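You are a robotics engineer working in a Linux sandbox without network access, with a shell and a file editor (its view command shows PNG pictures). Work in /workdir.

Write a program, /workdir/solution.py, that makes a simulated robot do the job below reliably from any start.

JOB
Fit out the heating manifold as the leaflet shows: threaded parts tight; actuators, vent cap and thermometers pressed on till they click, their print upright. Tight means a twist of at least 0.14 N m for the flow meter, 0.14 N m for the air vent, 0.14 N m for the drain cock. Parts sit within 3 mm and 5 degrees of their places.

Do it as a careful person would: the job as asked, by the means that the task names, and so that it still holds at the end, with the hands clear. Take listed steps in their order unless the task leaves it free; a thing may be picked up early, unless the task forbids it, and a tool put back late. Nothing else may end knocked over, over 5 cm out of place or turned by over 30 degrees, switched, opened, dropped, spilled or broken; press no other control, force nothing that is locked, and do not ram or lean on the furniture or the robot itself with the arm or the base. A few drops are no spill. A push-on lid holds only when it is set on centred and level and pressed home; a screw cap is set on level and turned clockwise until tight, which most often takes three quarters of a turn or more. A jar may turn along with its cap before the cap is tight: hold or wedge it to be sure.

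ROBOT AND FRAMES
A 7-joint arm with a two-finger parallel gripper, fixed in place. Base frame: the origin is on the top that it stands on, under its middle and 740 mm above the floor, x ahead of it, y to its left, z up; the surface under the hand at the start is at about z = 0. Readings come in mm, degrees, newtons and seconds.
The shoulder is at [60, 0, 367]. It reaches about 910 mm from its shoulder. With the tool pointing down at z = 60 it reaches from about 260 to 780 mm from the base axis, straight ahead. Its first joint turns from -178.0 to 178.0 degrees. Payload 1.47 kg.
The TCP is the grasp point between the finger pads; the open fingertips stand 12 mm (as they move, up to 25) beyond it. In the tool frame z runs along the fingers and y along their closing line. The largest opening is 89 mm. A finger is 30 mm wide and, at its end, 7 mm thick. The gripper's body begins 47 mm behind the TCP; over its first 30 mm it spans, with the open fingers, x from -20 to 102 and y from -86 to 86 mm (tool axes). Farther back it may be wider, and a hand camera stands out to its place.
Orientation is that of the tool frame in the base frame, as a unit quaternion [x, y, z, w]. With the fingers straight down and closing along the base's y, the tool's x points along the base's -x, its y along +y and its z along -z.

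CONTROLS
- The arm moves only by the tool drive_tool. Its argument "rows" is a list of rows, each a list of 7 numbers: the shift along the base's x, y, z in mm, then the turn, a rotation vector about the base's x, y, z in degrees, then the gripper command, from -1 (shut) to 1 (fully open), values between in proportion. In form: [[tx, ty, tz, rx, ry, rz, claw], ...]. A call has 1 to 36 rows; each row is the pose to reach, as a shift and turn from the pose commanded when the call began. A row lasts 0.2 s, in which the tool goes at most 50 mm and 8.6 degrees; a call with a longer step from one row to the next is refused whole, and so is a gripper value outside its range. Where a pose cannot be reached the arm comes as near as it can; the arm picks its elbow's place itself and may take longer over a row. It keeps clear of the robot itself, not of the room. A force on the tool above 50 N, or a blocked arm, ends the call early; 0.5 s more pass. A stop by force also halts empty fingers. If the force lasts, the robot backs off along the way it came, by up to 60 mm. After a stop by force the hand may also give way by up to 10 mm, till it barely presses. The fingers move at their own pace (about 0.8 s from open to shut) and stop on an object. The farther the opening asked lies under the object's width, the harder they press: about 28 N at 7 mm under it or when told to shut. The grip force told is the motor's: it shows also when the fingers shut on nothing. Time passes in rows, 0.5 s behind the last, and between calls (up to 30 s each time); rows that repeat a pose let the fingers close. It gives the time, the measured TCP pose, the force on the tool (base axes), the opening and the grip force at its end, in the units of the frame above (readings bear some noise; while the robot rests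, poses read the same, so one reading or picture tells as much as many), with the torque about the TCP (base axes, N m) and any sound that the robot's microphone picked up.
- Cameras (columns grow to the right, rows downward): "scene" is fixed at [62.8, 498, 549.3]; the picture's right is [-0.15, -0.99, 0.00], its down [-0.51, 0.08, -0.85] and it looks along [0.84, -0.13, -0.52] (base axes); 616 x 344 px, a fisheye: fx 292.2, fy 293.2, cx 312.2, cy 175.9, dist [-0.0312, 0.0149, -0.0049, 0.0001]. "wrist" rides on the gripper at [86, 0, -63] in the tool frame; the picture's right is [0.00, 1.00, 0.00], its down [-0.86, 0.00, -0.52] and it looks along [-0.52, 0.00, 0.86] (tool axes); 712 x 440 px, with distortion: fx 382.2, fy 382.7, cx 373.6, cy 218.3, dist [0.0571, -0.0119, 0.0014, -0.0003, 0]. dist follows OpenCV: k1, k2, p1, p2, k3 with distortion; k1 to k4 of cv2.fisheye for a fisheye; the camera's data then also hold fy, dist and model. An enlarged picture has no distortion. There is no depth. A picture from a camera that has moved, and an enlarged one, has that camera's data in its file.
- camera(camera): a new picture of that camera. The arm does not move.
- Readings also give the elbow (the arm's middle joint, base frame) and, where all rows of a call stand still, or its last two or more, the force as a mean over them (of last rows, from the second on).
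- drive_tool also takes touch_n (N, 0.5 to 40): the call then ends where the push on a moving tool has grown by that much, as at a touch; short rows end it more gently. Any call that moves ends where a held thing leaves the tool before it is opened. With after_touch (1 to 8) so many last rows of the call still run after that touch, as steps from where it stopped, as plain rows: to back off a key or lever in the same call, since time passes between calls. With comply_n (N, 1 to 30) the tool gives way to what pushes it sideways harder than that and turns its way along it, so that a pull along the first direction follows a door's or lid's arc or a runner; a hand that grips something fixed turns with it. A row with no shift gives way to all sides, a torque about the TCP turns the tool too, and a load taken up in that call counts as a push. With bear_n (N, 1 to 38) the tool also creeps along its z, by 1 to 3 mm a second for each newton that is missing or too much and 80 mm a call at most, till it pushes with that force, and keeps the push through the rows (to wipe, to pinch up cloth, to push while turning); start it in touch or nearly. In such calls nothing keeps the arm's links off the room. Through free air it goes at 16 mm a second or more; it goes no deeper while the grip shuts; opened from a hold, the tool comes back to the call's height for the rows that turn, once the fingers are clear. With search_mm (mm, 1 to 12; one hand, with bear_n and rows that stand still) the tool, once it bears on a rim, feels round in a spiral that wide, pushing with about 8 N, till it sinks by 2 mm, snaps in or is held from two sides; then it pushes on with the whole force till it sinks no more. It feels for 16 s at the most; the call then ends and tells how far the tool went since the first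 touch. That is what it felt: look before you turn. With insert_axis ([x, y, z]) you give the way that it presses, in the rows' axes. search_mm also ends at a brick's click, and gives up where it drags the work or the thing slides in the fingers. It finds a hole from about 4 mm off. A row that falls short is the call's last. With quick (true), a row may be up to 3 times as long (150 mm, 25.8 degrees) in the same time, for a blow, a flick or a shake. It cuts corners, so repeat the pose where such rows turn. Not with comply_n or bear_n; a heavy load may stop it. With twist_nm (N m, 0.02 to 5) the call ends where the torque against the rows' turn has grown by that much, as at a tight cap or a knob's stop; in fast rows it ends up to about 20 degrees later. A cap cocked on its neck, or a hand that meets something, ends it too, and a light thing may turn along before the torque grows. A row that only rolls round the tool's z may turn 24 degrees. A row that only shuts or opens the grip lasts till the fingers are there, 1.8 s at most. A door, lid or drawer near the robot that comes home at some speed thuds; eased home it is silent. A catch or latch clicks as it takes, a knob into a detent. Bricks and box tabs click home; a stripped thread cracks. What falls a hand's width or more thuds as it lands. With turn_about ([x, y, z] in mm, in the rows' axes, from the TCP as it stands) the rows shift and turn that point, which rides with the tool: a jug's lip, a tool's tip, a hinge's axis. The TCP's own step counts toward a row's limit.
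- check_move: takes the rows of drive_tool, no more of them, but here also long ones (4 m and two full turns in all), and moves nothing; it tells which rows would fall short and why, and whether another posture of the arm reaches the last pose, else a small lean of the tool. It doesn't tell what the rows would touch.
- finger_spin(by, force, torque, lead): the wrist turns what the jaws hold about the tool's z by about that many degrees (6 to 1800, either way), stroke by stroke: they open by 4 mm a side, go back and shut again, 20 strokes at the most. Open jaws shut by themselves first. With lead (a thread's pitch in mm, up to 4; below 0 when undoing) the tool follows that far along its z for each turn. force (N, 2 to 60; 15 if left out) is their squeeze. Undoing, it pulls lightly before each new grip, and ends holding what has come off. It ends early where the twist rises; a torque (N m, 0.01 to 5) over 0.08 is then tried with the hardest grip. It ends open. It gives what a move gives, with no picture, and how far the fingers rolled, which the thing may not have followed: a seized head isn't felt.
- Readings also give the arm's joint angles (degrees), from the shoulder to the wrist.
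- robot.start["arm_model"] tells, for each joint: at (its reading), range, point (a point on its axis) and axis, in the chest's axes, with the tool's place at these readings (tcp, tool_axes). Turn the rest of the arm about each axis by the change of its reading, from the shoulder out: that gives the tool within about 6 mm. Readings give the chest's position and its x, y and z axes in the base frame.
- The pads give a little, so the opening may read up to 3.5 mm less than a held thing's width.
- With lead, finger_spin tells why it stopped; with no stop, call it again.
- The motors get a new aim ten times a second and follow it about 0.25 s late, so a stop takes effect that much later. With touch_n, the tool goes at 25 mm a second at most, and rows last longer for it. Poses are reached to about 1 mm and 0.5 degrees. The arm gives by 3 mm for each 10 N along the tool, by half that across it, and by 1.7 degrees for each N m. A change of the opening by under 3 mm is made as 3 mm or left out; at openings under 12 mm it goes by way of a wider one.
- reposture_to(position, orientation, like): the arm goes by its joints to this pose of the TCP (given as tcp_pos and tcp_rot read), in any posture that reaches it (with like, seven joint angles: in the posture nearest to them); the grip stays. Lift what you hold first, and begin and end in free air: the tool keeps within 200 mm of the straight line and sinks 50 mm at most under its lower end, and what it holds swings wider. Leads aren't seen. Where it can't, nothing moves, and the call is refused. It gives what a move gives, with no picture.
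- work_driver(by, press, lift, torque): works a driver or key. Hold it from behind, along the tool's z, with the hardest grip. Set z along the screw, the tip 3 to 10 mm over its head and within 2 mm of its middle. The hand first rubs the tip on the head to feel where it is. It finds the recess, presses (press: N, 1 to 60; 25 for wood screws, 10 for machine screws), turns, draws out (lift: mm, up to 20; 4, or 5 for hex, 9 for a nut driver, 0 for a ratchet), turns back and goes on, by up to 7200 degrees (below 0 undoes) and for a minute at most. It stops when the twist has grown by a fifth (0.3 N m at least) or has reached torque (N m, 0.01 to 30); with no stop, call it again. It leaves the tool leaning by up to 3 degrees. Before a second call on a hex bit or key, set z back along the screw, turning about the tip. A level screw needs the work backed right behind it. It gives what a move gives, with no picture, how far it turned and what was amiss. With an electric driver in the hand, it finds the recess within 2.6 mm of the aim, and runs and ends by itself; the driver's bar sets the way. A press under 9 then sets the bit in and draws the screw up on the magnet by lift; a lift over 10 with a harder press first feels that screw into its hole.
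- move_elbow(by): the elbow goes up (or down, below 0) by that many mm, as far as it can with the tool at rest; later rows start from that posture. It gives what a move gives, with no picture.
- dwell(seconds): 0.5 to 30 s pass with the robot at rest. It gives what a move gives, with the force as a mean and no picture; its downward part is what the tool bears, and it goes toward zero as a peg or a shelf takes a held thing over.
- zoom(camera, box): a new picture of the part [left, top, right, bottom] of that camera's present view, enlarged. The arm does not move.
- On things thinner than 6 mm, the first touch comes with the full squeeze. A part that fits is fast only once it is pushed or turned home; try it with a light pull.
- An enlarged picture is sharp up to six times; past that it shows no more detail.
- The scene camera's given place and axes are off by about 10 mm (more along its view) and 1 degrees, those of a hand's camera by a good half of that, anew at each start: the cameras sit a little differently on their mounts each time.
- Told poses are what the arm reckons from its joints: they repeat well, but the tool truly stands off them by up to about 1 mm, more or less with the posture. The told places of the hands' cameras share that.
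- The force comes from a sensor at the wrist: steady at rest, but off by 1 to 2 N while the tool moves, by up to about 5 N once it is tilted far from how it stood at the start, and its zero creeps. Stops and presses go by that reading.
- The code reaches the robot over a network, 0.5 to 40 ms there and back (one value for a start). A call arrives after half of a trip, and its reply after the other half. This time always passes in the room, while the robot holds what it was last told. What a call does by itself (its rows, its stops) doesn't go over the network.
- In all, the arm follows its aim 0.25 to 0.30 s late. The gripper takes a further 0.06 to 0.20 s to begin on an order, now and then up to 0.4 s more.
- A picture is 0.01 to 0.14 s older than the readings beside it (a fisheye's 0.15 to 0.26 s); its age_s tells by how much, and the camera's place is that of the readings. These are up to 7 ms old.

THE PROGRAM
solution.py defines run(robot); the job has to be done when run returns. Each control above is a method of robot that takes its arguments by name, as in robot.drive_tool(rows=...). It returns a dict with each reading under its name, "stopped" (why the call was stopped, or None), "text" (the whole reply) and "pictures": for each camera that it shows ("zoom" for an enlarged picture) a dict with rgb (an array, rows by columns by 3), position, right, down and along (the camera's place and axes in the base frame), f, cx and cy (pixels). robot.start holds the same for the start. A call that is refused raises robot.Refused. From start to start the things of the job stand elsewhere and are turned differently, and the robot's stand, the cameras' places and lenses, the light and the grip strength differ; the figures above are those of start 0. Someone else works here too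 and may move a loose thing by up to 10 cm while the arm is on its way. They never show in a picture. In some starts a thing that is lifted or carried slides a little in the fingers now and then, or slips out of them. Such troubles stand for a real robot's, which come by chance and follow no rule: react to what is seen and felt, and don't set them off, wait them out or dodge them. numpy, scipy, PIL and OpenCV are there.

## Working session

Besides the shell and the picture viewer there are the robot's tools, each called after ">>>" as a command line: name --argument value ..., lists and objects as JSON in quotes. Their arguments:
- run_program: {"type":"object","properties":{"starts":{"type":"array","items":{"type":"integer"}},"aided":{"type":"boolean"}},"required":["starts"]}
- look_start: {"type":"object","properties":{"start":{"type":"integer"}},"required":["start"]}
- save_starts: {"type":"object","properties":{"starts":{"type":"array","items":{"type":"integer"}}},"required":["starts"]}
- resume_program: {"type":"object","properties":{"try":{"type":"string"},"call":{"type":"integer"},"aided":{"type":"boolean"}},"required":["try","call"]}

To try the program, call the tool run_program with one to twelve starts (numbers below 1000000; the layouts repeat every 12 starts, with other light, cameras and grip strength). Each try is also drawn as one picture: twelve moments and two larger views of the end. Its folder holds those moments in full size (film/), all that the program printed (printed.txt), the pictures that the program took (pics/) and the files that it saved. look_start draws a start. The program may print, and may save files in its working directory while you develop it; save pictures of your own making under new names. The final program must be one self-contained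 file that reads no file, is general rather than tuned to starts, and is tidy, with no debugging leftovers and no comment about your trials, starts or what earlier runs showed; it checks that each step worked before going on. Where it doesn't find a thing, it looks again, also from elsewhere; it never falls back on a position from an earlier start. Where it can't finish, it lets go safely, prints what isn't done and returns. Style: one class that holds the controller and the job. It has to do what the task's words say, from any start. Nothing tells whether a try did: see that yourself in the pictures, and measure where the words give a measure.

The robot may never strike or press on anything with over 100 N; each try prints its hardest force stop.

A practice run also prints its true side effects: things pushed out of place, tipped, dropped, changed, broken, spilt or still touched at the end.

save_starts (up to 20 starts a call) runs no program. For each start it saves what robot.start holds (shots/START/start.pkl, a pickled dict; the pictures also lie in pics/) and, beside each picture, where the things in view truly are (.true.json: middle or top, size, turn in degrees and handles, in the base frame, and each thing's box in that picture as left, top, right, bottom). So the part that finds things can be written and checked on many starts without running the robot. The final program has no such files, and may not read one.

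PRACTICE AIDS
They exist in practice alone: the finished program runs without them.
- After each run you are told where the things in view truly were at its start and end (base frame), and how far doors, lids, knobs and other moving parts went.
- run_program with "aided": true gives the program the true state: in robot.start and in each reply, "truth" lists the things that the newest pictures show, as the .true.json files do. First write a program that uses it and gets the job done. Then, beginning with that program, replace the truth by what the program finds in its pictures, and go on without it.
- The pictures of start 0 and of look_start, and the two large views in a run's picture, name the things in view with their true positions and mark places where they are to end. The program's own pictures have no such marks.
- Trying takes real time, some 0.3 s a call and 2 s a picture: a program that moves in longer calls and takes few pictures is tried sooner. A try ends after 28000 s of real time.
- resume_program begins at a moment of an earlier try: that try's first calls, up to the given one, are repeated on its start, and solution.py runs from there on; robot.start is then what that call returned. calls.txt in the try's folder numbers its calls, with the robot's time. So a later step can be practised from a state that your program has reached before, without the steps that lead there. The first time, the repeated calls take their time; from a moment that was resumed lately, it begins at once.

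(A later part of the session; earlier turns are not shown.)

```bash
cd /workdir && cat dev/c_job.py dev/z_dev.py dev/e5.py
```

```text
# ---------------------------------------------------------------- the job

# The leaflet's order: each part with its port.
STEPS = ([('flow meter', port) for port in (1, 2, 3)] + [('lock ring', port) for port in (1, 2, 3)]
         + [('drain cock', 5), ('air vent', 0), ('vent cap', 0)]
         + [('valve insert', port) for port in (6, 7, 8)] + [('actuator', port) for port in (6, 7, 8)]
         + [('blue thermometer', 9), ('red thermometer', 4)])

# Heights of the part's foot above its port: where it is clear of what stands there, where it begins to go in
# and where it ends.  The fingertips, opened by straddle, press on the part at the height top.
FITS = {
    'flow meter': Record(clear=0, rim=0, home=-9, top=61, straddle=0, finish='screw'),
    'drain cock': Record(clear=0, rim=0, home=-9, top=55, straddle=0, finish='screw'),
    'air vent': Record(clear=0, rim=0, home=-9, top=63, straddle=0, finish='screw'),
    'lock ring': Record(clear=52, rim=20, home=8, top=14, straddle=19, finish='press'),
    'valve insert': Record(clear=0, rim=0, home=-15, top=25, straddle=8, finish='press'),
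    'vent cap': Record(clear=54, rim=54, home=46, top=14, straddle=0, finish='click'),
    'actuator': Record(clear=14, rim=0, home=-10, top=53, straddle=0, finish='click'),
    'blue thermometer': Record(clear=0, rim=0, home=-16, top=29, straddle=0, finish='dial'),
    'red thermometer': Record(clear=0, rim=0, home=-16, top=29, straddle=0, finish='dial'),
}
THREAD_LEAD = 1.5
TIGHT = 0.14


class Trouble(Exception):
    """A step did not work out."""


class Hopeless(Trouble):
    """Trying a step again would not help."""


class ManifoldFitter:
    """The arm's controller and the job."""

    def __init__(self, robot):
        self.robot = robot
        self.state = robot.start
        self.opening = FULL_OPENING
        self.held = None
        self.random = np.random.default_rng(0)
        self.room = ROBOT_STAND
        self.keep_out = [box([0, 0, 140], [2000, 2000, 150])]
        self.loose, self.fitted, self.misses = [], [], []
        self.steps = [Record(kind=kind, port=port, part=None, sure=False, problem='not begun') for kind, port in STEPS]
        self.clicks, self.given_up = 0, set()
        self.manifold = self.table_colour = None
        picture = self.lens = robot.start['pictures']['wrist']
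        self.camera_rot = self.rot.T @ camera_axes(picture)
        self.mount = np.r_[(picture['position'] - self.pos) @ self.rot, turn_between(np.eye(3), self.camera_rot), 0]

    # ------------------------------------------------------------ readings

    def call(self, control, **arguments):
        reply = getattr(self.robot, control)(**arguments)
        if 'tcp_pos' in reply:
            self.state = reply
        self.clicks += any(word in str(reply.get('heard')) for word in ('snap', 'click'))
        return reply

    @property
    def pos(self):
        return np.array(self.state['tcp_pos'], float)

    @property
    def rot(self):
        return Rotation.from_quat(self.state['tcp_rot']).as_matrix()

    @property
    def joints(self):
        return np.array(self.state['joint angles'], float)

    @property
    def force(self):
        return np.array(self.state['wrist_force'], float)

    # ------------------------------------------------------------ moving

    def obstacles(self, but=None):
        parts = [part for part in self.loose + self.fitted if part is not but]
        return np.array(self.room + self.keep_out + [solid for part in parts for solid in part_solids(part)])

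    def hand(self):
        spheres = hand_spheres(round(self.state['opening']))
        return spheres if self.held is None else np.vstack([spheres, held_spheres(self.held)])

    def set_fingers(self, opening):
        self.opening = opening
        return self.nudge()

    def nudge(self, shift=0 * Z, swing=0 * Z, step=40, arc=8, settle=0, **options):
        """Shifts and turns the tool evenly, then stands still for settle rows."""
        count = int(np.clip(np.ceil(max(np.linalg.norm(shift) / step, np.linalg.norm(swing) / arc)), 1, 36 - settle))
        claw = float(np.clip(2 * self.opening / FULL_OPENING - 1, -1, 1))
        rows = [[*(np.r_[shift, swing] * min(k / count, 1)).tolist(), claw] for k in range(1, count + settle + 1)]
        return self.call('drive_tool', rows=rows, **options)

    def drive(self, pos, rot=None, pivot=None, **options):
        """Moves the tool so that it, or a pivot that rides with it, goes in a straight line."""
        rot = self.rot if rot is None else rot
        if pivot is not None:
            options['turn_about'] = (pivot - self.pos).tolist()
            pos = pos + (rot @ self.rot.T - np.eye(3)) @ (pivot - self.pos)
        return self.nudge(pos - self.pos, turn_between(self.rot, rot), **options)

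    def orbit(self, pivot, degrees, sink=0, **options):
        """Turns the tool anticlockwise about an upright axis."""
        return self.nudge(-Z * sink, Z * degrees, turn_about=(pivot - self.pos).tolist(), **options)

    def push(self, force, floor):
        """Presses down in small steps, yielding sideways, up to a force, a height or a click; gives the height."""
        rest, given, clicks = self.force, np.zeros(3), self.clicks
        for _ in range(30):
            load = self.force - rest
            if load[2] > force - 1.5 or self.pos[2] < floor or self.clicks > clicks:
                break
            shift = np.r_[0.1 * load[:2], -np.clip(0.3 * (force - load[2]), 0.5, 2)]
            given += shift
            if self.nudge(shift)['stopped']:
                return self.pos[2]
        height = self.pos[2]
        self.nudge(np.r_[-given[:2], 0.36 * (self.force - rest)[2]])
        return height

    def gaps(self, q, solids, hand):
        tool = carry_spheres(hand, *link_frames(q)[3])
        return np.minimum(clearance(solids, tool, hand[:, 3]), arm_clearance(solids, q, hand[hand[:, 3] > 10]))

    def route(self, goal, margin):
        """Postures to pass on the way to goal, with straight joint moves between them, or None."""
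        start, solids, hand = self.joints, np.vstack([self.obstacles(), TABLE_TOP]), self.hand()
        ends = self.gaps(np.array([start, goal]), solids, hand)

        def free(a, b):
            q = np.linspace(a, b, 3 + int(np.abs(b - a).max() / 3))
            eased = [gap - 2 + 0.6 * np.abs(q - end).max(1) for gap, end in zip(ends, (start, goal))]
            return (self.gaps(q, solids, hand) > np.minimum(margin, np.minimum(*eased))).all()

        def lifted(q, by):
            rot, pos = link_frames(q)[3]
            higher = follow(q, pos + Z * by, rot)
            return q if higher is None else higher

        ways = [[]]
        for by in (60, 130, 220):
            a, b = lifted(start, by), lifted(goal, by)
            ways += [[lifted((start + goal) / 2, by)], [a], [b], [a, b]]
        for way in ways:
            if all(free(a, b) for a, b in zip([start] + way, way + [goal])):
                return way + [goal]
        trees = [[[start]], [[goal]]]
        for attempt in range(500):
            near, far = trees[attempt % 2], trees[1 - attempt % 2]
            aim = start + (goal - start) * self.random.random() + self.random.normal(0, 12 + attempt / 12, 7)
            branch = min(near, key=lambda way: np.linalg.norm(way[-1] - aim))
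            aim = np.clip(aim, JOINT_LOW, JOINT_HIGH)
            aim = branch[-1] + (aim - branch[-1]) * min(1, 45 / np.abs(aim - branch[-1]).max())
            if not free(branch[-1], aim):
                continue
            near.append(branch + [aim])
            other = min(far, key=lambda way: np.linalg.norm(way[-1] - aim))
            if free(aim, other[-1]):
                way = near[-1] + other[::-1]
                way = way[::-1] if attempt % 2 else way
                short, at = [], 0
                while at < len(way) - 1:
                    at = next(k for k in range(len(way) - 1, at, -1) if k == at + 1 or free(way[at], way[k]))
                    short.append(way[at])
                return short
        return None

    def swing_to(self, goal):
        """Moves by the joints in legs so short that the arm takes the straight way."""
        start = self.joints
        path = link_frames(np.linspace(start, goal, 9))[3][1]
        if (np.linalg.norm(path - np.linspace(path[0], path[-1], 9), axis=1).max() < 90
                and path[:, 2].min() > path[[0, -1], 2].min() - 25):
            rot, pos = link_frames(goal)[3]
            try:
                reply = self.call('reposture_to', position=pos.tolist(), like=goal.tolist(),
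                                  orientation=Rotation.from_matrix(rot).as_quat().tolist())
                if reply['stopped']:
                    raise Trouble('a move was stopped: ' + reply['stopped'])
                return True
            except self.robot.Refused:
                if np.abs(goal - start).max() < 8:
                    self.drive(pos, rot)
                    return np.abs(goal - self.joints).max() < 15
        return self.swing_to((start + goal) / 2) and self.swing_to(goal)

    def travel(self, goal):
        """Goes to a posture without touching anything; tells whether it got there."""
        way = self.route(goal, 22) or self.route(goal, 9)
        return way is not None and all(self.swing_to(q) for q in way)

    def go(self, goal):
        if not self.travel(goal):
            raise Trouble('no free way was found')

    def best_postures(self, pos, rot, solids, hand, margin=10):
        """Clear postures for a tool pose with their costs, the handiest first."""
        q = postures(pos, rot)
        if not len(q):
            return []
        cost = awkwardness(q) + 0.12 * np.abs(q - self.joints).sum(1)
        order = np.argsort(cost)[:60:2]
        gap = arm_clearance(solids, q[order], hand[hand[:, 3] > 10])
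        cost = cost[order] + 1.5 * np.maximum(0, 30 - gap)
        return [(cost[k], q[order[k]]) for k in np.argsort(cost) if gap[k] > margin]

    def reach(self, pos, rot, ways, solids, hand):
        """Cost and postures for a tool pose and its shifts by each of ways, or None."""
        solids = np.vstack([solids, TABLE_TOP])
        for cost, q in self.best_postures(pos, rot, solids, hand, 6)[:4]:
            others = [follow(q, pos + way, rot) for way in ways]
            if all(other is not None for other in others):
                if arm_clearance(solids, np.array([q] + others), hand[hand[:, 3] > 10]).min() > 6:
                    return cost, [q] + others
        return None

    # ------------------------------------------------------------ looking

    def snap(self, zoom_on=None, span=0):
        """A view from the wrist camera; with zoom_on, an enlarged one of span mm round that point."""
        if zoom_on is None:
            picture = self.call('camera', camera='wrist')['pictures']['wrist']
        else:
            plain = self.lens
            local = (zoom_on - self.pos - self.rot @ self.mount[:3]) @ self.rot @ turn(self.mount[3:6])
            size = np.array(plain['rgb'].shape[1::-1])
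            half = np.minimum(size / size[1] * max(plain['f'] * span / 2 / local[2], 38), size / 2 - 1)
            centre = np.clip(local[:2] / local[2] * plain['f'] + (plain['cx'], plain['cy']), half, size - half - 1)
            picture = self.call('zoom', camera='wrist', box=np.r_[centre - half, centre + half].astype(int).tolist())['pictures']['zoom']
        view = aim(make_view(picture, self.pos, camera_axes(picture) @ self.camera_rot.T, self.state['opening']), self.mount)
        return view if self.table_colour is None else develop(view, self.table_colour)

    def in_sight(self, target, eye):
        ray = target + unit(eye - target) * np.arange(24, np.linalg.norm(eye - target), 8)[:, None]
        return clearance(self.obstacles_fixed(), ray[None], np.array([7.0]))[0] > 0

    def look_at(self, target, distance, slants=(0, 18, 35), bearings=range(0, 360, 30)):
        """Takes the camera to where it sees a point, from that far and that much off the vertical."""
        solids, hand = self.obstacles(), self.hand()
        sight = turn(self.mount[3:6]) @ unit([0, -0.12, 1])
        upright = np.degrees(np.arctan2(-sight[0], sight[2]))
        options = []
        for rank, slant in enumerate(slants):
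            for yaw in bearings:
                rot = tool_down(yaw, upright - slant)
                pos = target - rot @ (self.mount[:3] + sight * distance)
                if (self.in_sight(target, pos + rot @ self.mount[:3])
                        and sweep_gap(np.vstack([solids, TABLE_TOP]), hand, rot, pos, 0 * Z, 25) > 18):
                    options += [(cost + 25 * rank, q) for cost, q in self.best_postures(pos, rot, solids, hand, 15)[:1]]
        for _, q in sorted(options, key=lambda option: option[0])[:4]:
            if self.travel(q):
                return self.snap()
        return None

    def open_ground(self, view):
        """Mask of the pixels in which a view shows the bench's top with nothing fixed before it."""
        top = carried(self.manifold, np.array([[x, y, 0] for x in (-375, 410) for y in (-600, 600)]))[0]
        return view.clear & cover(view, [top]) & ~cover(view, map(corners, self.obstacles_fixed()))

    def obstacles_fixed(self):
        return self.room + [solid for part in self.fitted for solid in part_solids(part)]

    def note_parts(self, view):
        """Brings the list of loose parts up to date with a view; gives the mask of the ground that it shows."""
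        ground = self.open_ground(view)
        fits = view.fits * ground
        for part in list(self.loose):
            now = sighting(view, fits, part.kind, part.foot, part.axis)
            if now.shown > 0.6 and now.match < -0.2:
                self.loose = [other for other in self.loose if other is not part]
        for part in find_parts(view, fits, [kind for kind in KINDS if self.to_fit(kind)]):
            part.trust = part.shown ** 2 * (part.outline + part.match) / np.linalg.norm(view.place - part.foot) ** 0.5
            same = [other for other in self.loose if overlap(part, other)]
            if all(part.trust > 0.8 * other.trust for other in same):
                self.loose = [other for other in self.loose if not overlap(part, other)] + [part]
        return ground

    def to_fit(self, kind):
        """How many parts of a kind are still to be fitted."""
        return sum(step[0] == kind for step in STEPS) - sum(part.kind == kind for part in self.fitted)

    def misses_at(self, part):
        """How often a grasp has failed where a part seems to be."""
        return sum(kind == part.kind and np.linalg.norm(place - middle(part)) < 12 for kind, place in self.misses)

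    def known(self, kind):
        return [part for part in self.loose if part.kind == kind and self.misses_at(part) < 3]

    def missing(self):
        return [kind for kind in KINDS if len(self.known(kind)) < self.to_fit(kind)]

    def search(self, wanted, near=None, views=()):
        """Looks over the bench, then again from closer and other sides, until wanted() holds."""
        cells = carried(self.manifold, np.mgrid[-350:390:20, -580:581:20, 12:13].reshape(3, -1).T)[0]
        cells = cells[clearance(self.room, cells[:, None], np.array([6.0])) > 0]
        for distance, slants in ((440, (0, 18, 35, -18)), (300, (22, -15, 40, 0))):
            unseen = cells

            def left_out_by(view):
                shown = cv2.erode(self.note_parts(view).astype(np.float32), np.ones((5, 5)))
                shown[:25] = shown[-25:] = shown[:, :25] = shown[:, -25:] = 0
                return unseen[(sample(shown, project(view, unseen)[None])[0] < 0.5)
                              | (np.linalg.norm(unseen - view.place, axis=1) > 1.4 * distance)] if len(unseen) else unseen

            for view in views:
                unseen = left_out_by(view)
            views = ()
            for _ in range(16):
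                if wanted() or len(unseen) < 3:
                    break
                crowd = np.exp(-(np.linalg.norm(unseen[:, None] - unseen, axis=2) / (0.3 * distance)) ** 2).sum(1)
                centre = self.manifold * [1, 1, 0] if near is None else near
                target = unseen[(crowd * np.exp(-np.linalg.norm(unseen - centre, axis=1) / 250)).argmax()]
                view = self.look_at(target, distance, slants)
                unseen = unseen[np.linalg.norm(unseen - target, axis=1) > 50]
                if view is not None:
                    unseen = left_out_by(view)
            if wanted():
                return True
        return False

    def survey(self):
        """Finds the manifold, calibrates the camera on its ports, and finds what else is on the bench."""
        self.drive(self.pos * [1, 1, 0] + Z * 400)
        views, place = [], None
        for radius, pitch in ((370, 28), (430, 10)):
            for direction in (45, 15, -15, -45, -75, 75, -110, -140):
                pos, rot = SHOULDER * [1, 1, 0] + heading(direction) * radius + Z * 400, tool_down(direction - 90, pitch)
                if place is None and any(self.travel(q) for _, q in self.best_postures(pos, rot, self.obstacles(), self.hand())[:3]):
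                    views.append(self.snap())
                    self.table_colour = np.median(np.vstack([brownish(view.rgb) for view in views]), 0)
                    place = find_manifold(develop(views[-1], self.table_colour))
        if place is None:
            raise Trouble('the manifold was not found')
        self.room = self.room + bench_solids(place)
        centre = place * [1, 1, 0] + Z * 70
        for side in (90, -90, 0, 180):
            views.append(self.look_at(centre, 400, (25, 15, 35), place[2] + side + np.array([0, 25, -25])))
        views = [view for view in views if view is not None]
        self.table_colour = np.median(np.vstack([brownish(view.rgb) for view in views]), 0)
        views = [develop(view, self.table_colour) for view in views]
        self.mount, self.manifold, _ = calibrate(views, self.mount, place)
        leaflet = find_leaflet(views, self.manifold)
        if leaflet is None:
            raise Trouble('the leaflet was not found')
        self.room = ROBOT_STAND + bench_solids(self.manifold) + manifold_solids(self.manifold) + leaflet_solids(leaflet)
        self.keep_out = [box([0, 0, 30], [2000, 2000, 35])]
        for side in range(0, 360, 60):
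            views.append(self.look_at(self.port(2) if side % 120 else self.port(1), 220, (24, 12), place[2] + side + np.array([0, 20, -20])))
        views = [view for view in views if view is not None]
        self.mount, self.manifold, agreeing = calibrate(views, self.mount, self.manifold)
        if agreeing < 20:
            raise Trouble('the camera could not be calibrated on the manifold')
        self.room = ROBOT_STAND + bench_solids(self.manifold) + manifold_solids(self.manifold) + leaflet_solids(leaflet)
        self.room += [holder_solid(holder) for holder in find_holders(views, self.manifold)]
        self.search(lambda: not self.missing(), views=views)
        self.keep_out = []

    def port(self, number):
        return carried(self.manifold, PORTS[number][0][None])[0, 0]



import pickle, os, time, traceback
np.set_printoptions(precision=1, suppress=True, linewidth=200)


class Dev(ManifoldFitter):
    def __init__(self, robot, resume=None):
        self.calls, self.shots, self.logf, self.truth = 0, 0, open('log.txt', 'w'), {}
        if resume:
            self.__dict__.update(pickle.load(open(f'/workdir/runs/{resume[0]}/ck{resume[1]}.pkl', 'rb')))
            self.robot, self.state = robot, robot.start
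        else:
            super().__init__(robot)

    def log(self, *a):
        print(*a, file=self.logf, flush=True)

    def call(self, control, **a):
        brief = {k: v for k, v in a.items() if k not in ('rows', 'like', 'orientation', 'position', 'camera', 'box')}
        if 'rows' in a:
            brief['n'], brief['last'] = len(a['rows']), np.round(a['rows'][-1], 1).tolist()
        try:
            r = super().call(control, **a)
        except self.robot.Refused as e:
            self.log(self.calls, control, brief, 'REFUSED', e, self.joints, np.round(a.get('like', 0), 1), np.round(a.get('position', 0)))
            raise
        self.calls += 1
        extra = [l for l in r['text'].split('\n') if not l.startswith(('clock', 'tcp_', 'wrist_force', 'torque:', 'opening', 'finger_force', 'joint angles', 'elbow', 'chest', 'truth', 'joints allow'))]
        if 'tcp_pos' in r and control not in ('camera', 'zoom'):
            self.log(self.calls, f"t={r['clock']:.0f}", control[:5], brief, 'p', self.pos, 'F', r['wrist_force'], 'T', r['torque'], 'w', r['opening'], 'g', r['finger_force'], '|', r['stopped'] or '', ' '.join(extra)[:400])
        for t in r.get('truth') or []:
            self.truth[t['name'], round(t['centre'][0] / 8), round(t['centre'][1] / 8)] = t
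        if control in ('camera', 'zoom') and getattr(self, 'watch', None):
            T = [t for t in r.get('truth') or [] if self.watch in t['name']]
            if T:
                t = min(T, key=lambda t: np.linalg.norm(np.array(t['centre']) - self.pos))
                self.log('   TRUE', {k: v for k, v in t.items() if k not in ('box', 'name')})
        return r

    def snap(self, *a, **k):
        v = super().snap(*a, **k)
        self.shots += 1
        self.log(self.calls, 'shot', self.shots)
        cv2.imwrite(f's{self.shots:03}.png', v.rgb[:, :, ::-1])
        pickle.dump({k: x for k, x in v.__dict__.items() if k not in ('fits', 'edges', 'clear', 'rgb', 'valid')} | {'T': self.table_colour}, open(f's{self.shots:03}.pkl', 'wb'))
        return v

    def check(self, note=''):
        pickle.dump({k: v for k, v in self.__dict__.items() if k not in ('robot', 'logf')}, open(f'ck{self.calls}.pkl', 'wb'))
        self.log('CHECK', self.calls, note)

    def nearest_truth(self, kind, near):
        T = [t for t in self.state.get('truth') or [] if kind in t['name']]
        return min(T, key=lambda t: np.linalg.norm(np.array(t['centre']) - near), default=None)

    def fit(self, step):
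        self.check(f'{step.kind} {step.port}')
        self.watch = step.kind
        try:
            super().fit(step)
        except Trouble as e:
            self.log('TROUBLE', e)
            raise

    def make_room(self):
        self.check('make_room')
        self.log('LOOSE', [(p.kind, middle(p).round().tolist(), p.tilt) for p in self.loose])
        super().make_room()

    def take(self, part, plan):
        self.watch = part.kind
        self.log('TAKE', part.kind, middle(part), part.axis * 10, 'lean', plan.hold.lean, plan.hold.flip, 'cost', round(plan.cost))
        super().take(part, plan)

    def locate(self, part, view):
        seen = super().locate(part, view)
        self.log('   SEEN', seen and (middle(seen), round(seen.outline, 2)))
        return seen

    def check_hold(self):
        before = self.held
        frame = self.rot @ before.rot.T
        guess = self.pos - frame @ before.pos + frame[:, 2] * length(before.kind) / 2
        r = super().check_hold()
        self.log('   HOLD guess', guess, 'fit', r.foot + r.axis * length(before.kind) / 2, r.axis * 100, 'slide', r.slide, round(r.outline, 2))
        return r

    def recover(self):
        self.log('RECOVER')
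        super().recover()


def run(robot):
    Dev(robot).work()
```

```bash
cd /workdir && sed -n 1,300p dev/b_vis.py
```

```text
# ---------------------------------------------------------------- the parts

TABLE, BRASS, WHITE, DARK, STEEL, RED, BLUE, GREEN, WOOD = range(9)


def thermometer_outline(colour):
    return [(0, 0, STEEL), (0, 3, STEEL), (16, 3, colour), (16, 18.7, colour), (16.8, 19.5, colour),
            (27.7, 19.5, colour), (29, 18.3, colour), (29, 16.9, WHITE), (29, 0, WHITE)]


# outline: (height, radius, material from there on), from the foot outwards and up; nut: heights of the hexagon;
# marks: (material, height, radius) of the patch to look for; rests: the tilts in which it can come to rest.
KINDS = {
    'flow meter': Record(
        outline=[(0, 0, BRASS), (0, 6.5, BRASS), (1, 7.5, BRASS), (9, 7.5, BRASS), (9, 12, BRASS), (17, 12, BRASS),
                 (17, 10.5, DARK), (28, 10.5, DARK), (29, 9.5, DARK), (29, 7.5, WHITE), (60, 7.5, WHITE),
                 (61, 6.5, WHITE), (61, 0, WHITE)],
        nut=(9, 17), mark=(WHITE, 45, 9), rests=(96, 0)),
    'drain cock': Record(
        outline=[(0, 0, BRASS), (0, 6.5, BRASS), (1, 7.5, BRASS), (9, 7.5, STEEL), (9, 12.5, STEEL), (18, 12.5, STEEL),
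                 (43, 12.5, GREEN), (43, 14.3, GREEN), (54, 14.3, GREEN), (55, 13, GREEN), (55, 0, GREEN)],
        nut=(9, 18), mark=(GREEN, 49, 9), rests=(87, 180, 0)),
    'air vent': Record(
        outline=[(0, 0, BRASS), (0, 6.5, BRASS), (1, 7.5, BRASS), (9, 7.5, BRASS), (9, 11, BRASS), (16, 11, BRASS),
                 (21, 16.5, BRASS), (50, 16.5, BRASS), (50, 17.3, BRASS), (55, 17.3, BRASS), (55, 4, BRASS),
                 (63, 4, BRASS), (63, 0, BRASS)],
        nut=(9, 16), mark=(BRASS, 34, 17), rests=(88, 0)),
    'actuator': Record(
        outline=[(8, 0, DARK), (8, 15.5, DARK), (0, 15.5, DARK), (0, 19.5, DARK), (9, 19.5, WHITE), (9, 20, WHITE),
                 (27, 20, WHITE), (48.5, 20, WHITE), (51, 17, WHITE), (51, 11, BLUE), (53, 10.5, BLUE), (53, 0, BLUE)],
        nut=None, mark=(WHITE, 30, 20), rests=(90, 0, 180)),
    'valve insert': Record(
        outline=[(0, 0, BRASS), (0, 5.6, BRASS), (1.4, 7, BRASS), (15, 7, BRASS), (15, 11, BRASS), (24.1, 11, BRASS),
                 (25, 10.1, BRASS), (25, 1.6, STEEL), (29, 1.6, STEEL), (29, 0, STEEL)],
        nut=None, mark=(BRASS, 20, 11), rests=(0, 74, 90)),
    'lock ring': Record(
        outline=[(0, 10.6, RED), (0, 15.1, RED), (13.5, 15.1, RED), (14, 14.4, RED), (14, 11.9, RED), (12.8, 10.6, RED),
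                 (0, 10.6, RED)],
        nut=None, mark=(RED, 8, 16), rests=(0, 90)),
    'vent cap': Record(
        outline=[(8, 0, DARK), (8, 4.3, DARK), (0, 4.3, DARK), (0, 7.5, DARK), (12.2, 7.5, DARK), (14, 6, DARK),
                 (14, 0, DARK)],
        nut=None, mark=(DARK, 9, 7), rests=(0, 90, 180)),
    'red thermometer': Record(outline=thermometer_outline(RED), nut=None, mark=(RED, 24, 30), rests=(0, 42, 90, 180)),
    'blue thermometer': Record(outline=thermometer_outline(BLUE), nut=None, mark=(BLUE, 24, 30), rests=(0, 42, 90, 180)),
}


def length(kind):
    return max(point[0] for point in KINDS[kind].outline)


def resting(kind, tilt, spots):
    """Feet and axes of a part that rests on the table, for rows of (x, y of its middle, bearing of its axis)."""
    lean, way = np.radians(tilt), np.radians(spots[:, 2])
    axes = np.c_[np.sin(lean) * np.cos(way), np.sin(lean) * np.sin(way), np.full(len(way), np.cos(lean))]
    feet = spots - axes * length(kind) / 2
    feet[:, 2] = max(r * np.sin(lean) - h * np.cos(lean) for h, r, _ in KINDS[kind].outline)
    return feet, axes


def circle(radius, height, degrees):
    """Points of a level circle and its directions there."""
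    c, s = np.cos(np.radians(degrees)), np.sin(np.radians(degrees))
    return np.c_[radius * c, radius * s, height + 0 * c], np.c_[-s, c, 0 * c]


@lru_cache(maxsize=None)
def appearance(kind, slope):
    """Coloured spots and edges that a part shows to a camera that is slope degrees off its axis, towards its x."""
    outline, nut, cell = np.array(KINDS[kind].outline, float), KINDS[kind].nut, 0.8
    skin, paint, edges = [], [], []
    for (h0, r0, material), (h1, r1, _) in zip(outline, outline[1:]):
        for share in np.linspace(0, 1, 2 + int(np.hypot(h1 - h0, r1 - r0) / 0.5)):
            radius = r0 + share * (r1 - r0)
            skin.append(circle(radius, h0 + share * (h1 - h0), np.linspace(0, 360, 2 + int(radius * 13)))[0])
            paint += [material] * len(skin[-1])
        if r0 > 2 and not (nut and nut[0] <= h0 <= nut[1] and r0 > 10.7):
            edges.append(circle(r0, h0, np.arange(0, 360, 170 / r0)))
            if r0 == r1 and abs(h1 - h0) > 4 and 10 < slope < 170:
                heights = np.arange(min(h0, h1) + 1, max(h0, h1), 1.5)
                edges += [(np.c_[0 * heights, side * r0 + 0 * heights, heights], np.tile(Z, (len(heights), 1)))
                          for side in (1, -1)]
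    skin, paint, seen = np.vstack(skin), np.array(paint, int), turn(Y * slope)
    middle = Z * length(kind) / 2

    def cells(points):
        return tuple(np.rint((points - middle) @ seen[:, :2] / cell + 56).astype(int).T)

    order = np.argsort(skin @ seen[:, 2])
    front = np.full((113, 113), -1)
    front[cells(skin[order])] = order
    covered = (front >= 0).astype(np.uint8)
    depth = cv2.erode(np.where(covered, skin[front] @ seen[:, 2], -99), np.ones((3, 3)))
    points, ways = (np.vstack(part) for part in zip(*edges))
    shown = (points @ seen[:, 2] > depth[cells(points)] - 1) & (np.abs(ways @ seen[:, 2]) < 0.9)
    stride = 2 if covered.sum() < 1000 else 3 if covered.sum() < 2000 else 4
    spots = front[::stride, ::stride][front[::stride, ::stride] >= 0]
    gap = cv2.distanceTransform(1 - covered, cv2.DIST_L2, 3)[::stride, ::stride] * cell
    halo = middle + (np.argwhere((gap > 2) & (gap < 5)) * stride - 56) * cell @ seen[:, :2].T
    return Record(spots=np.vstack([skin[spots], halo]), paint=np.r_[paint[spots], [TABLE] * len(halo)],
                  area=(stride * cell) ** 2, edges=points[shown], ways=ways[shown])


# ---------------------------------------------------------------- pictures

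def project(view, points):
    local = (points - view.place) @ view.axes
    return local[..., :2] / np.maximum(local[..., 2:], 1) * view.focal + view.centre


def unproject(view, pixels, height):
    """Where the pixels' rays meet a level plane."""
    rays = np.c_[(np.atleast_2d(pixels) - view.centre) / view.focal, np.ones(len(np.atleast_2d(pixels)))] @ view.axes.T
    return view.place + rays * ((height - view.place[2]) / np.minimum(rays[:, 2:], -0.05))


def sample(image, pixels):
    """Values of an image at pixels[row, column]; zero outside."""
    return cv2.remap(image, pixels.astype(np.float32), None, cv2.INTER_LINEAR)


def soft(x, width):
    return 0.5 + 0.5 * np.tanh(x / width)


def materials(rgb, table_colour):
    """For each material, how well every pixel fits it (-1 to 1), with colours taken relative to the table's."""
    logs = np.log(cv2.GaussianBlur(rgb.astype(np.float32), (0, 0), 0.6) / np.float32(table_colour) + 0.08)
    tones = np.dstack([logs[..., 1], logs[..., 0] - logs[..., 1], logs[..., 1] - logs[..., 2]])
    bare = ((np.hypot(tones[..., 1], tones[..., 2]) < 0.17) & (np.abs(tones[..., 0]) < 0.55)).astype(np.float32)[..., None]
    nearby = cv2.blur(tones * bare, (61, 61)) / (cv2.blur(bare, (61, 61))[..., None] + 0.05)
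    light, warm, yellow = np.moveaxis(tones, 2, 0)
    shade, local_warm, local_yellow = np.moveaxis(tones - nearby, 2, 0)
    red = soft(warm - 0.22 - 0.6 * np.maximum(yellow, 0), 0.1)
    green = soft(-warm - 0.45, 0.1) * soft(yellow + 0.2, 0.1)
    blue = soft(-yellow - 0.48, 0.07)
    grey = soft(-local_warm - local_yellow - 0.19, 0.07) * soft(-yellow - 0.06, 0.06) * (1 - green) * (1 - blue)
    glare = soft(light - 0.65, 0.12) * (0.55 + 0.45 * soft(yellow + 0.2, 0.08)) * soft(warm + 0.4, 0.05)
    brass = np.maximum(soft(yellow - 0.2, 0.08) * (1 - red) * (1 - green), glare)
    table = soft(0.15 - np.hypot(local_warm, local_yellow), 0.05) * soft(0.5 - shade, 0.12)
    white = grey * soft(light - 0.1, 0.2)
    dark = np.maximum(grey * soft(0.3 - shade, 0.2), 0.7 * soft(-0.7 - shade, 0.2) * (1 - red) * (1 - brass))
    wood = soft(light - 0.3, 0.12) * soft(yellow + 0.08, 0.08)
    return 2 * np.stack([table, brass, white, dark, np.maximum(grey, 0.48 * table), red, blue, green, wood]) - 1


def brownish(rgb):
    """The pixels that may be the table's top."""
    pixels = rgb[::4, ::4].reshape(-1, 3) + 1.0
    ratios = pixels[:, :2] / pixels[:, 1:]
    return pixels[((ratios > 1.16) & (ratios < 1.7)).all(1) & (pixels[:, 1] > 45)]


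def edge_field(rgb, blur=1.0):
    """Every pixel's edge, with its direction's angle doubled and its strength between 0 and 1."""
    logs = cv2.GaussianBlur(np.log(rgb.astype(np.float32) + 25), (0, 0), blur)
    dx, dy = cv2.Sobel(logs, -1, 1, 0), cv2.Sobel(logs, -1, 0, 1)
    field = np.dstack([(dy * dy - dx * dx).sum(2), -2 * (dx * dy).sum(2)])
    return field / (np.linalg.norm(field, axis=2, keepdims=True) + 0.5)


def colour_fit(view, fits, points, paint):
    """How well the pixel of each point in points[guess, point] fits its paint."""
    column, row = np.moveaxis(np.rint(project(view, points)).astype(int), -1, 0)
    return fits[paint, np.clip(row, 0, fits.shape[1] - 1), np.clip(column, 0, fits.shape[2] - 1)]


def edge_fit(view, points, ways):
    """How well the picture's edges follow the directions ways at points[guess, point]."""
    pixels = project(view, points)
    dx, dy = np.moveaxis(unit(project(view, points + ways) - pixels), -1, 0)
    field = sample(view.edges, pixels)
    return field[..., 0] * (dx * dx - dy * dy) + field[..., 1] * 2 * dx * dy


def facing(view, kind, feet, axes):
    """A part's appearance in a view, and for each guess at its pose the frame that it rides in."""
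    sight = view.place - feet - axes * length(kind) / 2
    across = unit(np.cross(axes, sight) + 1e-6)
    frames = np.stack([np.cross(across, axes), across, axes], 1)
    return appearance(kind, 6 * round(angle(axes[0], sight[0]) / 6)), frames


def part_colour_score(view, fits, kind, feet, axes):
    """For each guess, the area in square mm that agrees with the part less the area that does not."""
    looks, frames = facing(view, kind, feet, axes)
    agree = colour_fit(view, fits, looks.spots @ frames + feet[:, None], looks.paint)
    return np.where(looks.paint == TABLE, 0.25 * (agree - np.abs(agree)), agree).sum(1) * looks.area


def part_edge_score(view, kind, feet, axes):
    looks, frames = facing(view, kind, feet, axes)
    return edge_fit(view, looks.edges @ frames + feet[:, None], looks.ways @ frames).mean(1)


def climb(score, start, spread, rounds=5, tries=60):
    """Random search for the best score near start; score takes a stack of guesses."""
    random = np.random.default_rng(0)
    best, spread = np.array(start, float), np.array(spread, float)
    for _ in range(rounds):
        guesses = best + spread * np.vstack([0 * best, random.normal(size=(tries, len(best)))])
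        scores = score(guesses)
        best, spread = guesses[scores.argmax()], spread * 0.55
    return best, scores.max()


def corners(solid):
    """Points whose hull is the solid."""
    if solid[15]:
        rim = circle(1, 0, np.arange(0, 360, 20))[0]
    else:
        rim = np.array([[1, 1, 0], [1, -1, 0], [-1, -1, 0], [-1, 1, 0]])
    return solid[:3] + np.vstack([rim + Z, rim - Z]) * solid[12:15] @ solid[3:12].reshape(3, 3).T


def cover(view, hulls):
    """Mask of the pixels that the hulls of the point sets cover."""
    mask = np.zeros(view.rgb.shape[:2], np.uint8)
    for points in hulls:
        depth = (points - view.place) @ view.axes[:, 2] - 10
        ahead = depth > 0
        if not ahead.any():
            continue
        share = (depth[ahead, None] / (depth[ahead, None] - depth[~ahead]))[..., None]
        cut = points[ahead, None] + share * (points[~ahead] - points[ahead, None])
        pixels = project(view, np.vstack([points[ahead], cut.reshape(-1, 3)]))
        cv2.fillConvexPoly(mask, cv2.convexHull(np.rint(pixels).astype(np.int32)), 1)
    return mask > 0


def hand_hulls(opening):
    """Point sets in the tool frame whose hulls take in the fingers and their links."""
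    hulls = []
    for side in (1, -1):
        for stations in (((-1, 12.5, -1, 8), (12, 16, -1, 8), (21, 16, -1, 10)),
                         ((21, 16, -1, 18), (46, 16, -1, 20)),
                         ((44, 18, -1, 30), (70, 20, -30, 48), (100, 20, -30, 48))):
            hulls.append(np.array([(x, side * (opening / 2 + y), fingertip(opening) - back)
                                   for back, half, inner, outer in stations for x in (half, -half) for y in (inner, outer)]))
    return hulls


def camera_axes(picture):
    return Rotation.from_matrix(np.c_[picture['right'], picture['down'], picture['along']]).as_matrix()


def make_view(picture, tool_pos, tool_rot, opening):
    """A picture without its distortion, with the pose of the hand that took it."""
    rgb = picture['rgb']
    focal, centre = np.array([picture['f'], picture.get('fy', picture['f'])]), np.array([picture['cx'], picture['cy']])
    valid = np.ones(rgb.shape[:2], np.uint8)
    if 'dist' in picture:
        lens = np.array([[focal[0], 0, centre[0]], [0, focal[1], centre[1]], [0, 0, 1]])
        maps = cv2.initUndistortRectifyMap(lens, np.array(picture['dist']), None, lens, rgb.shape[1::-1], cv2.CV_32FC1)
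        rgb = cv2.remap(rgb, *maps, cv2.INTER_CUBIC, borderMode=cv2.BORDER_REPLICATE)
        valid = cv2.remap(valid, *maps, cv2.INTER_NEAREST)
    valid[[0, -1]] = valid[:, [0, -1]] = 0
    return Record(rgb=rgb, told_focal=focal, centre=centre, valid=valid > 0, tool_pos=tool_pos, tool_rot=tool_rot,
                  opening=opening)


def aim(view, mount):
    """Sets a view's camera from the mount: place, rotation vector and per cent of focal length."""
    view.place = view.tool_pos + view.tool_rot @ mount[:3]
    view.axes = view.tool_rot @ turn(mount[3:6])
    view.focal = view.told_focal * (1 + mount[6] / 100)
    return view


def develop(view, table_colour):
    """Works out a view's materials and edges, blank where the hand is in the way."""
    clear = view.valid & ~cover(view, [hull @ view.tool_rot.T + view.tool_pos for hull in hand_hulls(view.opening)])
    view.clear = clear
    view.fits = (materials(view.rgb, table_colour) * clear).astype(np.float16)
    view.edges = edge_field(view.rgb) * clear[..., None]
    return view


def peaks(image, blur, least):
    """Pixels (column, row) where the blurred image has a local maximum, the highest first."""
    smooth = cv2.GaussianBlur(image.astype(np.float32), (0, 0), blur)
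    rows, columns = np.nonzero((smooth > least) & (smooth >= cv2.dilate(smooth, np.ones((int(2 * blur) | 3,) * 2))))
    kept = []
    for pixel in np.c_[columns, rows][np.argsort(-smooth[rows, columns])[:400]]:
        if all(np.hypot(*(pixel - other)) > 2 * blur for other in kept):
            kept.append(pixel)
    return np.array(kept, float).reshape(-1, 2)


# ---------------------------------------------------------------- the manifold and its surroundings

THREADED, VALVE, WELL = (68, (8.5, 9.2, 12.5, 13)), (72, (7, 8.2, 13.8, 15)), (74, (3.3, 4.4, 7.5))
PORTS = [(np.array([x, y, form[0]], float), form[1])
         for x, middle in ((48, THREADED), (-48, VALVE))
         for y, form in ((-120, THREADED), (-60, middle), (0, middle), (60, middle), (120, WELL))]
```

```bash
cd /workdir && sed -n 300,600p dev/b_vis.py
```

```text
def carried(places, points, shifted=True):
    """Points of a thing on the table in the base frame, for rows of its (x, y, yaw)."""
    places = np.atleast_2d(places)
    return points @ np.swapaxes(about_z(np.radians(places[:, 2])), 1, 2) + shifted * places[:, None] * [1, 1, 0]


def patch(xs, ys, z, material):
    return [(x, y, z, material) for x in xs for y in ys]


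def manifold_spots():
    spots = patch((45, 48, 51), range(152, 188, 3), 67, RED) + patch((-45, -48, -51), range(152, 188, 3), 67, BLUE)
    spots += patch((-58, -48, -38, 38, 48, 58), [y + d for y in (-90, -30, 30, 90) for d in (-6, 6)], 57, STEEL)
    for place, radii in PORTS:
        spots += [(*point, BRASS) for point in place + circle(radii[-1] - 2, 0, np.arange(0, 360, 40))[0]]
    return np.array(spots)


def paint_score(views, spots, places):
    """Mean agreement of coloured spots (x, y, z, material) with the views that see them, for rows of (x, y, yaw)."""
    agree = np.stack([colour_fit(view, view.fits, carried(places, spots[:, :3]), spots[:, 3].astype(int))
                      for view in views]).astype(float)
    return (agree.sum(0) / np.maximum(np.abs(agree).sum(0), 0.8)).mean(1)


def line_score(views, lines, places):
    """Mean agreement of straight edges, given by their ends, with the views, for rows of (x, y, yaw)."""
    points = np.vstack([np.linspace(a, b, 30) for a, b in lines])
    ways = np.repeat([unit(np.subtract(b, a)) for a, b in lines], 30, 0)
    return sum(edge_fit(view, carried(places, points), carried(places, ways, False)).mean(1) for view in views)


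def find_manifold(view):
    """Rough (x, y, yaw) of the manifold from its red and blue handles, or None."""
    spots, found = manifold_spots(), [(None, 0.45)]
    reds, blues = (unproject(view, peaks(view.fits[colour] > 0, 5, 0.25), 67) for colour in (RED, BLUE))
    for red in reds:
        for blue in blues:
            if abs(np.linalg.norm(red - blue) - 96) < 14:
                yaw = bearing(red - blue)
                guess = np.r_[((red + blue) / 2 - 169 * heading(yaw + 90))[:2], yaw]
                found.append(climb(lambda places: paint_score([view], spots, places), guess, (10, 10, 3), 6, 150))
    return max(found, key=lambda item: item[1])[0]


def find_leaflet(views, manifold):
    """(x, y, yaw) of the leaflet, which stands like a tent behind the manifold, or None."""
    face = [(-96.5 * (1 - share), y, 265 * share, WHITE) for share in (0.02, 0.1, 0.25, 0.5) for y in range(-204, 205, 24)]
    spots = np.array(face + patch((-103, -115), range(-200, 201, 20), 0, TABLE)
                     + patch((-95, -85, -75), (-235, -218, 218, 235), 0, TABLE))
    lines = [((-96.5, -210, 0), (-96.5, 210, 0))] + [((-96.5, y, 0), (0, y, 265)) for y in (-210, 210)]
    guess = manifold + 300 * heading(manifold[2])
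    place, score = climb(lambda places: paint_score(views, spots, places), guess, (50, 60, 10), 7, 300)
    return climb(lambda places: line_score(views, lines, places), place, (4, 6, 1), 5, 200)[0] if score > 0.4 else None


def find_holders(views, manifold):
    """(x, y, yaw) of the wooden boards on the table."""
    spots = np.array(patch((-48, -24, 0, 24, 48), range(-82, 83, 18), 14, WOOD)
                     + patch((-66, 66), range(-80, 81, 16), 0, TABLE) + patch(range(-48, 49, 16), (-101, 101), 0, TABLE))
    rim = [(-55, -90, 14), (55, -90, 14), (55, 90, 14), (-55, 90, 14)]
    lines = list(zip(rim, rim[1:] + rim[:1]))
    cells = carried(manifold, np.mgrid[-370:370:10, -590:590:10, 14:15].reshape(3, -1).T)
    wood = np.max([colour_fit(view, view.fits, cells, WOOD) - np.maximum(colour_fit(view, view.fits, cells, WHITE), 0)
                   for view in views], 0).reshape(74, 118)
    found = []
    for column, row in peaks(wood > 0, 4, 0.5)[:5].astype(int):
        guesses = np.array([[*cells[0, row * 118 + column, :2], yaw] for yaw in range(0, 180, 15)])
        place, score = climb(lambda places: paint_score(views, spots, places),
                             guesses[paint_score(views, spots, guesses).argmax()], (14, 14, 7), 6, 100)
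        if score > 0.45:
            found.append(climb(lambda places: line_score(views, lines, places), place, (3, 3, 1.5), 5, 120)[0])
    return found


def placed(place, solids):
    """Solids given in the frame (x, y, yaw) of a thing on the table, in the base frame."""
    rot = turn(Z * place[2])
    return [np.r_[rot @ s[:3] + place * [1, 1, 0], (rot @ s[3:12].reshape(3, 3)).ravel(), s[12:]] for s in solids]


def manifold_solids(place):
    solids = [box([0, y, 2], [96, 14, 2]) for y in (-90, 90)]
    for x in (48, -48):
        solids += [box([x, -3, 38], [19, 150, 18]), box([x, 169, 62], [6, 22, 7])]
        solids += [box([x, y, 10], [19, 14, 10]) for y in (-90, 90)]
        solids += [cylinder(np.array([x, 0, 38.0]), Y, 146, 197, 19.5)]
        solids += [cylinder(np.array([x, y, 38.0]), -X, 0, 34, 12.8) for y in (-60, 0, 60)]
    solids += [cylinder(port, Z, -20, 0, radii[-1]) for port, radii in PORTS]
    solids += [cylinder(port, Z, -20, -10, 19) for port, radii in PORTS if radii == VALVE[1]]
    return placed(place, solids)


def bench_solids(place):
    """The walls behind and beside the bench that the manifold is screwed to, and what stands at its far end."""
    return placed(place, [box([620, 0, 500], [200, 1200, 500]), box([0, 830, 500], [1200, 200, 500]),
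                          box([0, -900, 70], [900, 290, 70]), box([365, -520, 55], [60, 95, 55])])


def leaflet_solids(place):
    faces = [box([side * 48, 0, 132], [4, 212, 143], turn(Y * -20 * side)) for side in (1, -1)]
    return placed(place, faces + [box([0, 0, 70], [40, 210, 70])])


def holder_solid(place):
    return placed(place, [box([0, 0, 8], [56, 91, 8])])[0]


def part_solids(part):
    """Cylinders round a part, the corners of its hexagon included."""
    outline, nut = KINDS[part.kind].outline, KINDS[part.kind].nut
    steps = [(h0, h1, max(r0, r1)) for (h0, r0, _), (h1, r1, _) in zip(outline, outline[1:]) if h1 > h0]
    bands = []
    for low, high, radius in steps:
        radius *= 1.15 if (low, high) == nut else 1
        if bands and abs(bands[-1][2] - radius) < 1.1:
            bands[-1] = (bands[-1][0], high, max(radius, bands[-1][2]))
        else:
            bands.append((low, high, radius))
    return [cylinder(part.foot, part.axis, *band) for band in bands]


def middle(part):
    return part.foot + part.axis * length(part.kind) / 2


def overlap(a, b):
    """Whether two sightings are too close to be different parts."""
    ends = [part.foot + part.axis * np.linspace(5, length(part.kind) - 5, 5)[:, None] for part in (a, b)]
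    widths = [max(point[1] for point in KINDS[part.kind].outline) for part in (a, b)]
    return np.linalg.norm((ends[0][:, None] - ends[1])[..., :2], axis=-1).min() < max(max(widths), 0.6 * sum(widths))


def sighting(view, fits, kind, foot, axis):
    """A part at a pose, with how much of it the view shows and how well."""
    looks, frames = facing(view, kind, foot[None], axis[None])
    agree = colour_fit(view, fits, looks.spots @ frames + foot, looks.paint)[0].astype(float)
    body, shown = looks.paint != TABLE, agree != 0
    groups = [agree[(looks.paint == paint) & shown] for paint in set(looks.paint[body])]
    match = [group.mean() for group in groups if len(group) > 0.08 * body.sum()] or [-1]
    halo = agree[~body & shown]
    return Record(kind=kind, foot=foot, axis=axis, shown=shown[body].mean(), match=np.mean(match),
                  apart=halo.mean() if len(halo) else 0, score=part_colour_score(view, fits, kind, foot[None], axis[None])[0])


def find_parts(view, fits, kinds):
    """The parts that a view shows resting on the table."""
    found = []
    scale = view.focal[0] * max(-view.axes[2, 2], 0.5) / view.place[2]
    for kind in kinds:
        material, height, radius = KINDS[kind].mark
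        steps = (-14, -7, 0, 7, 14) if radius > 20 else (-5, 0, 5)
        nudges = np.array([(x, y, 0) for x in steps for y in steps])
        for pixel in peaks(fits[material] > 0, 0.5 * radius * scale, 2.4 / radius if radius > 20 else 0.18)[:12]:
            for tilt in KINDS[kind].rests:
                def score(spots):
                    return part_colour_score(view, fits, kind, *resting(kind, tilt, spots))

                guesses = []
                for way in range(0, 360, 30) if tilt % 180 else [0]:
                    feet, axes = resting(kind, tilt, np.array([[0.0, 0, way]]))
                    mark = feet[0] + axes[0] * height
                    spots = np.r_[(unproject(view, pixel, mark[2])[0] - mark)[:2], way] + nudges
                    scores = score(spots)
                    guesses.append((scores.max(), spots[scores.argmax()]))
                best, spot = max(guesses, key=lambda guess: guess[0])
                if best > -60:
                    spot = climb(score, spot, (3, 3, 10 * bool(tilt % 180)), 4, 40)[0]
                    feet, axes = resting(kind, tilt, spot[None])
                    part = sighting(view, fits, kind, feet[0], axes[0])
                    if part.match > 0.1 and part.shown > 0.45 and part.score > 30:
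                        spot, part.outline = climb(lambda spots: part_edge_score(view, kind, *resting(kind, tilt, spots)),
                                                   spot, (0.8, 0.8, 3 * bool(tilt % 180)), 4, 50)
                        (part.foot,), (part.axis,) = resting(kind, tilt, spot[None])
                        part.tilt = tilt
                        part.worth = part.score * (part.outline + 0.1) ** 2 * (1 if tilt == KINDS[kind].rests[0] else 0.7)
                        found.append(part)
    kept = []
    for part in sorted(found, key=lambda part: -part.worth):
        if part.outline > 0.12 and not any(overlap(part, other) for other in kept):
            kept.append(part)
    return [part for part in kept if part.match > 0.25 and part.apart > 0.2 and part.shown > 0.6
            and part.outline > (0.15 if part.kind == 'air vent' else 0.33)]


def find_rim(view, middle, radii, reach):
    """Best middle of level concentric edges within reach of a guess, and how well they show."""
    points, ways = (np.vstack(part) for part in zip(*(circle(r, 0, np.arange(0, 360, 12)) for r in radii)))
    for span in (reach, reach / 8):
        steps = np.linspace(-span, span, 17)
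        middles = middle + np.array([(x, y, 0) for x in steps for y in steps])
        scores = edge_fit(view, middles[:, None] + points, ways).mean(1)
        middle = middles[scores.argmax()]
    return middle, scores.max()


def calibrate(views, mount, place):
    """Refines the camera's mount and the manifold's place together, from the ports' rims in all views."""
    guess = first = np.r_[mount, place]
    ports = np.array([port for port, _ in PORTS])
    for reach in (14, 5, 2):
        sightings = []
        for view in views:
            aim(view, guess[:7])
            seen = []
            for k, port in enumerate(carried(guess[7:], ports)[0]):
                if sample(view.clear.astype(np.float32), project(view, port + circle(16, 0, np.arange(0, 360, 45))[0])[None]).min() > 0.9:
                    middle, score = find_rim(view, port, PORTS[k][1], reach)
                    if score > 0.2:
                        seen.append((k, project(view, middle)))
            if seen:
                sightings.append((view, [k for k, _ in seen], np.array([pixel for _, pixel in seen])))

        def misses(x):
            world = carried(x[7:], ports)[0]
            errors = [(project(aim(view, x[:7]), world[seen]) - pixels).ravel() for view, seen, pixels in sightings]
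            return np.concatenate(errors + [(x - first)[:7] / [30, 30, 30, 6, 6, 6, 1]])

        result = least_squares(misses, guess, loss='cauchy', f_scale=0.7)
        guess = result.x
    for view in views:
        aim(view, guess[:7])
    return guess[:7], guess[7:], int((np.abs(result.fun[:-7]) < 0.7).sum()) // 2


def dial_marks():
    """Points on a dial's ticks and letters and on the blank between them, with the print upright along y."""
    strokes = [(-7.8, -7.4, -4.4, -7.4), (-6.1, -7.4, -6.1, -10.9), (-3.4, -7.3, -3.4, -10.9), (0.4, -7.3, 0.4, -10.9),
               (3.5, -7.3, 3.5, -10.9), (5.2, -7.3, 5.2, -10.9), (0.8, -7.4, 2, -10.7), (3.1, -7.4, 2, -10.7),
               (5.6, -7.4, 7.2, -7.4), (5.6, -9.2, 7.2, -9.2)] + [(-3, y, -0.8, y) for y in (-7.4, -9, -10.7)]
    letters = np.vstack([np.linspace((a, b, 0), (c, d, 0), 4) for a, b, c, d in strokes])
    ticks = np.vstack([circle(r, 0, np.arange(-30, 211, 30))[0] for r in np.linspace(12.8, 15.6, 8)])
    blank = np.vstack([circle(r, 0, np.r_[-15:200:30, 225:316:10])[0] for r in (13.5, 15)])
    return np.vstack([letters, ticks]), blank


def read_dial(view, centre):
    """The bearing in which a level dial's print points up, and how clearly the view shows it."""
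    scale = view.focal[0] / np.linalg.norm(view.place - centre)
    grey = view.rgb[..., 0].astype(np.float32)
    paper = cv2.morphologyEx(grey, cv2.MORPH_CLOSE, np.ones((int(1.6 * scale) | 1,) * 2))
    ink = np.tanh((paper - grey) / (paper + 20) / 0.12) * (paper > 70) * view.clear
    marks, blank = dial_marks()

    def score(guesses, blur):
        image = cv2.GaussianBlur(ink.astype(np.float32), (0, 0), blur * scale)
        dark, light = (sample(image, project(view, centre + guesses[:, None, :3] + points @ about_z(np.radians(-guesses[:, 3]))))
                       for points in (marks, blank))
        return dark.mean(1) - light.mean(1)

    guesses = np.mgrid[-2.5:2.6:0.5, -2.5:2.6:0.5, 0:1, 0:360:2].reshape(4, -1).T
    guess = guesses[score(guesses, 0.35).argmax()]
    guess, clarity = climb(lambda rows: score(rows, 0.15), guess, (0.4, 0.4, 0.8, 1.5), 6, 300)
    return guess[3] + 90, clarity


def refit_held(view, kind, foot, axis):
    """The pose of a held part that best fits a view, if it may have slid and turned between the pads."""
    rot, scale = view.tool_rot, view.focal[0] / 110
    pivot, sharp = view.tool_pos + 15 * rot[:, 2], view.edges

    def poses(slides):
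        swings = Rotation.from_rotvec(slides[:, 3:] * rot[:, 1], degrees=True).as_matrix()
        return pivot + swings @ (foot - pivot) + slides[:, :3] @ rot.T, swings @ axis

    slide = np.zeros(4)
    for blur, spread, tries in ((0.8, (3, 0.3, 4, 7), 1500), (0.3, (1, 0.3, 1.2, 2.5), 400), (0.12, (0.3, 0.15, 0.4, 1), 300)):
        view.edges = cv2.GaussianBlur(sharp, (0, 0), blur * scale)
        slide, score = climb(lambda slides: part_edge_score(view, kind, *poses(slides)), slide, spread, 3, tries)
    (foot,), (axis,) = poses(slide[None])
    return Record(foot=foot, axis=axis, slide=slide, outline=score)
```

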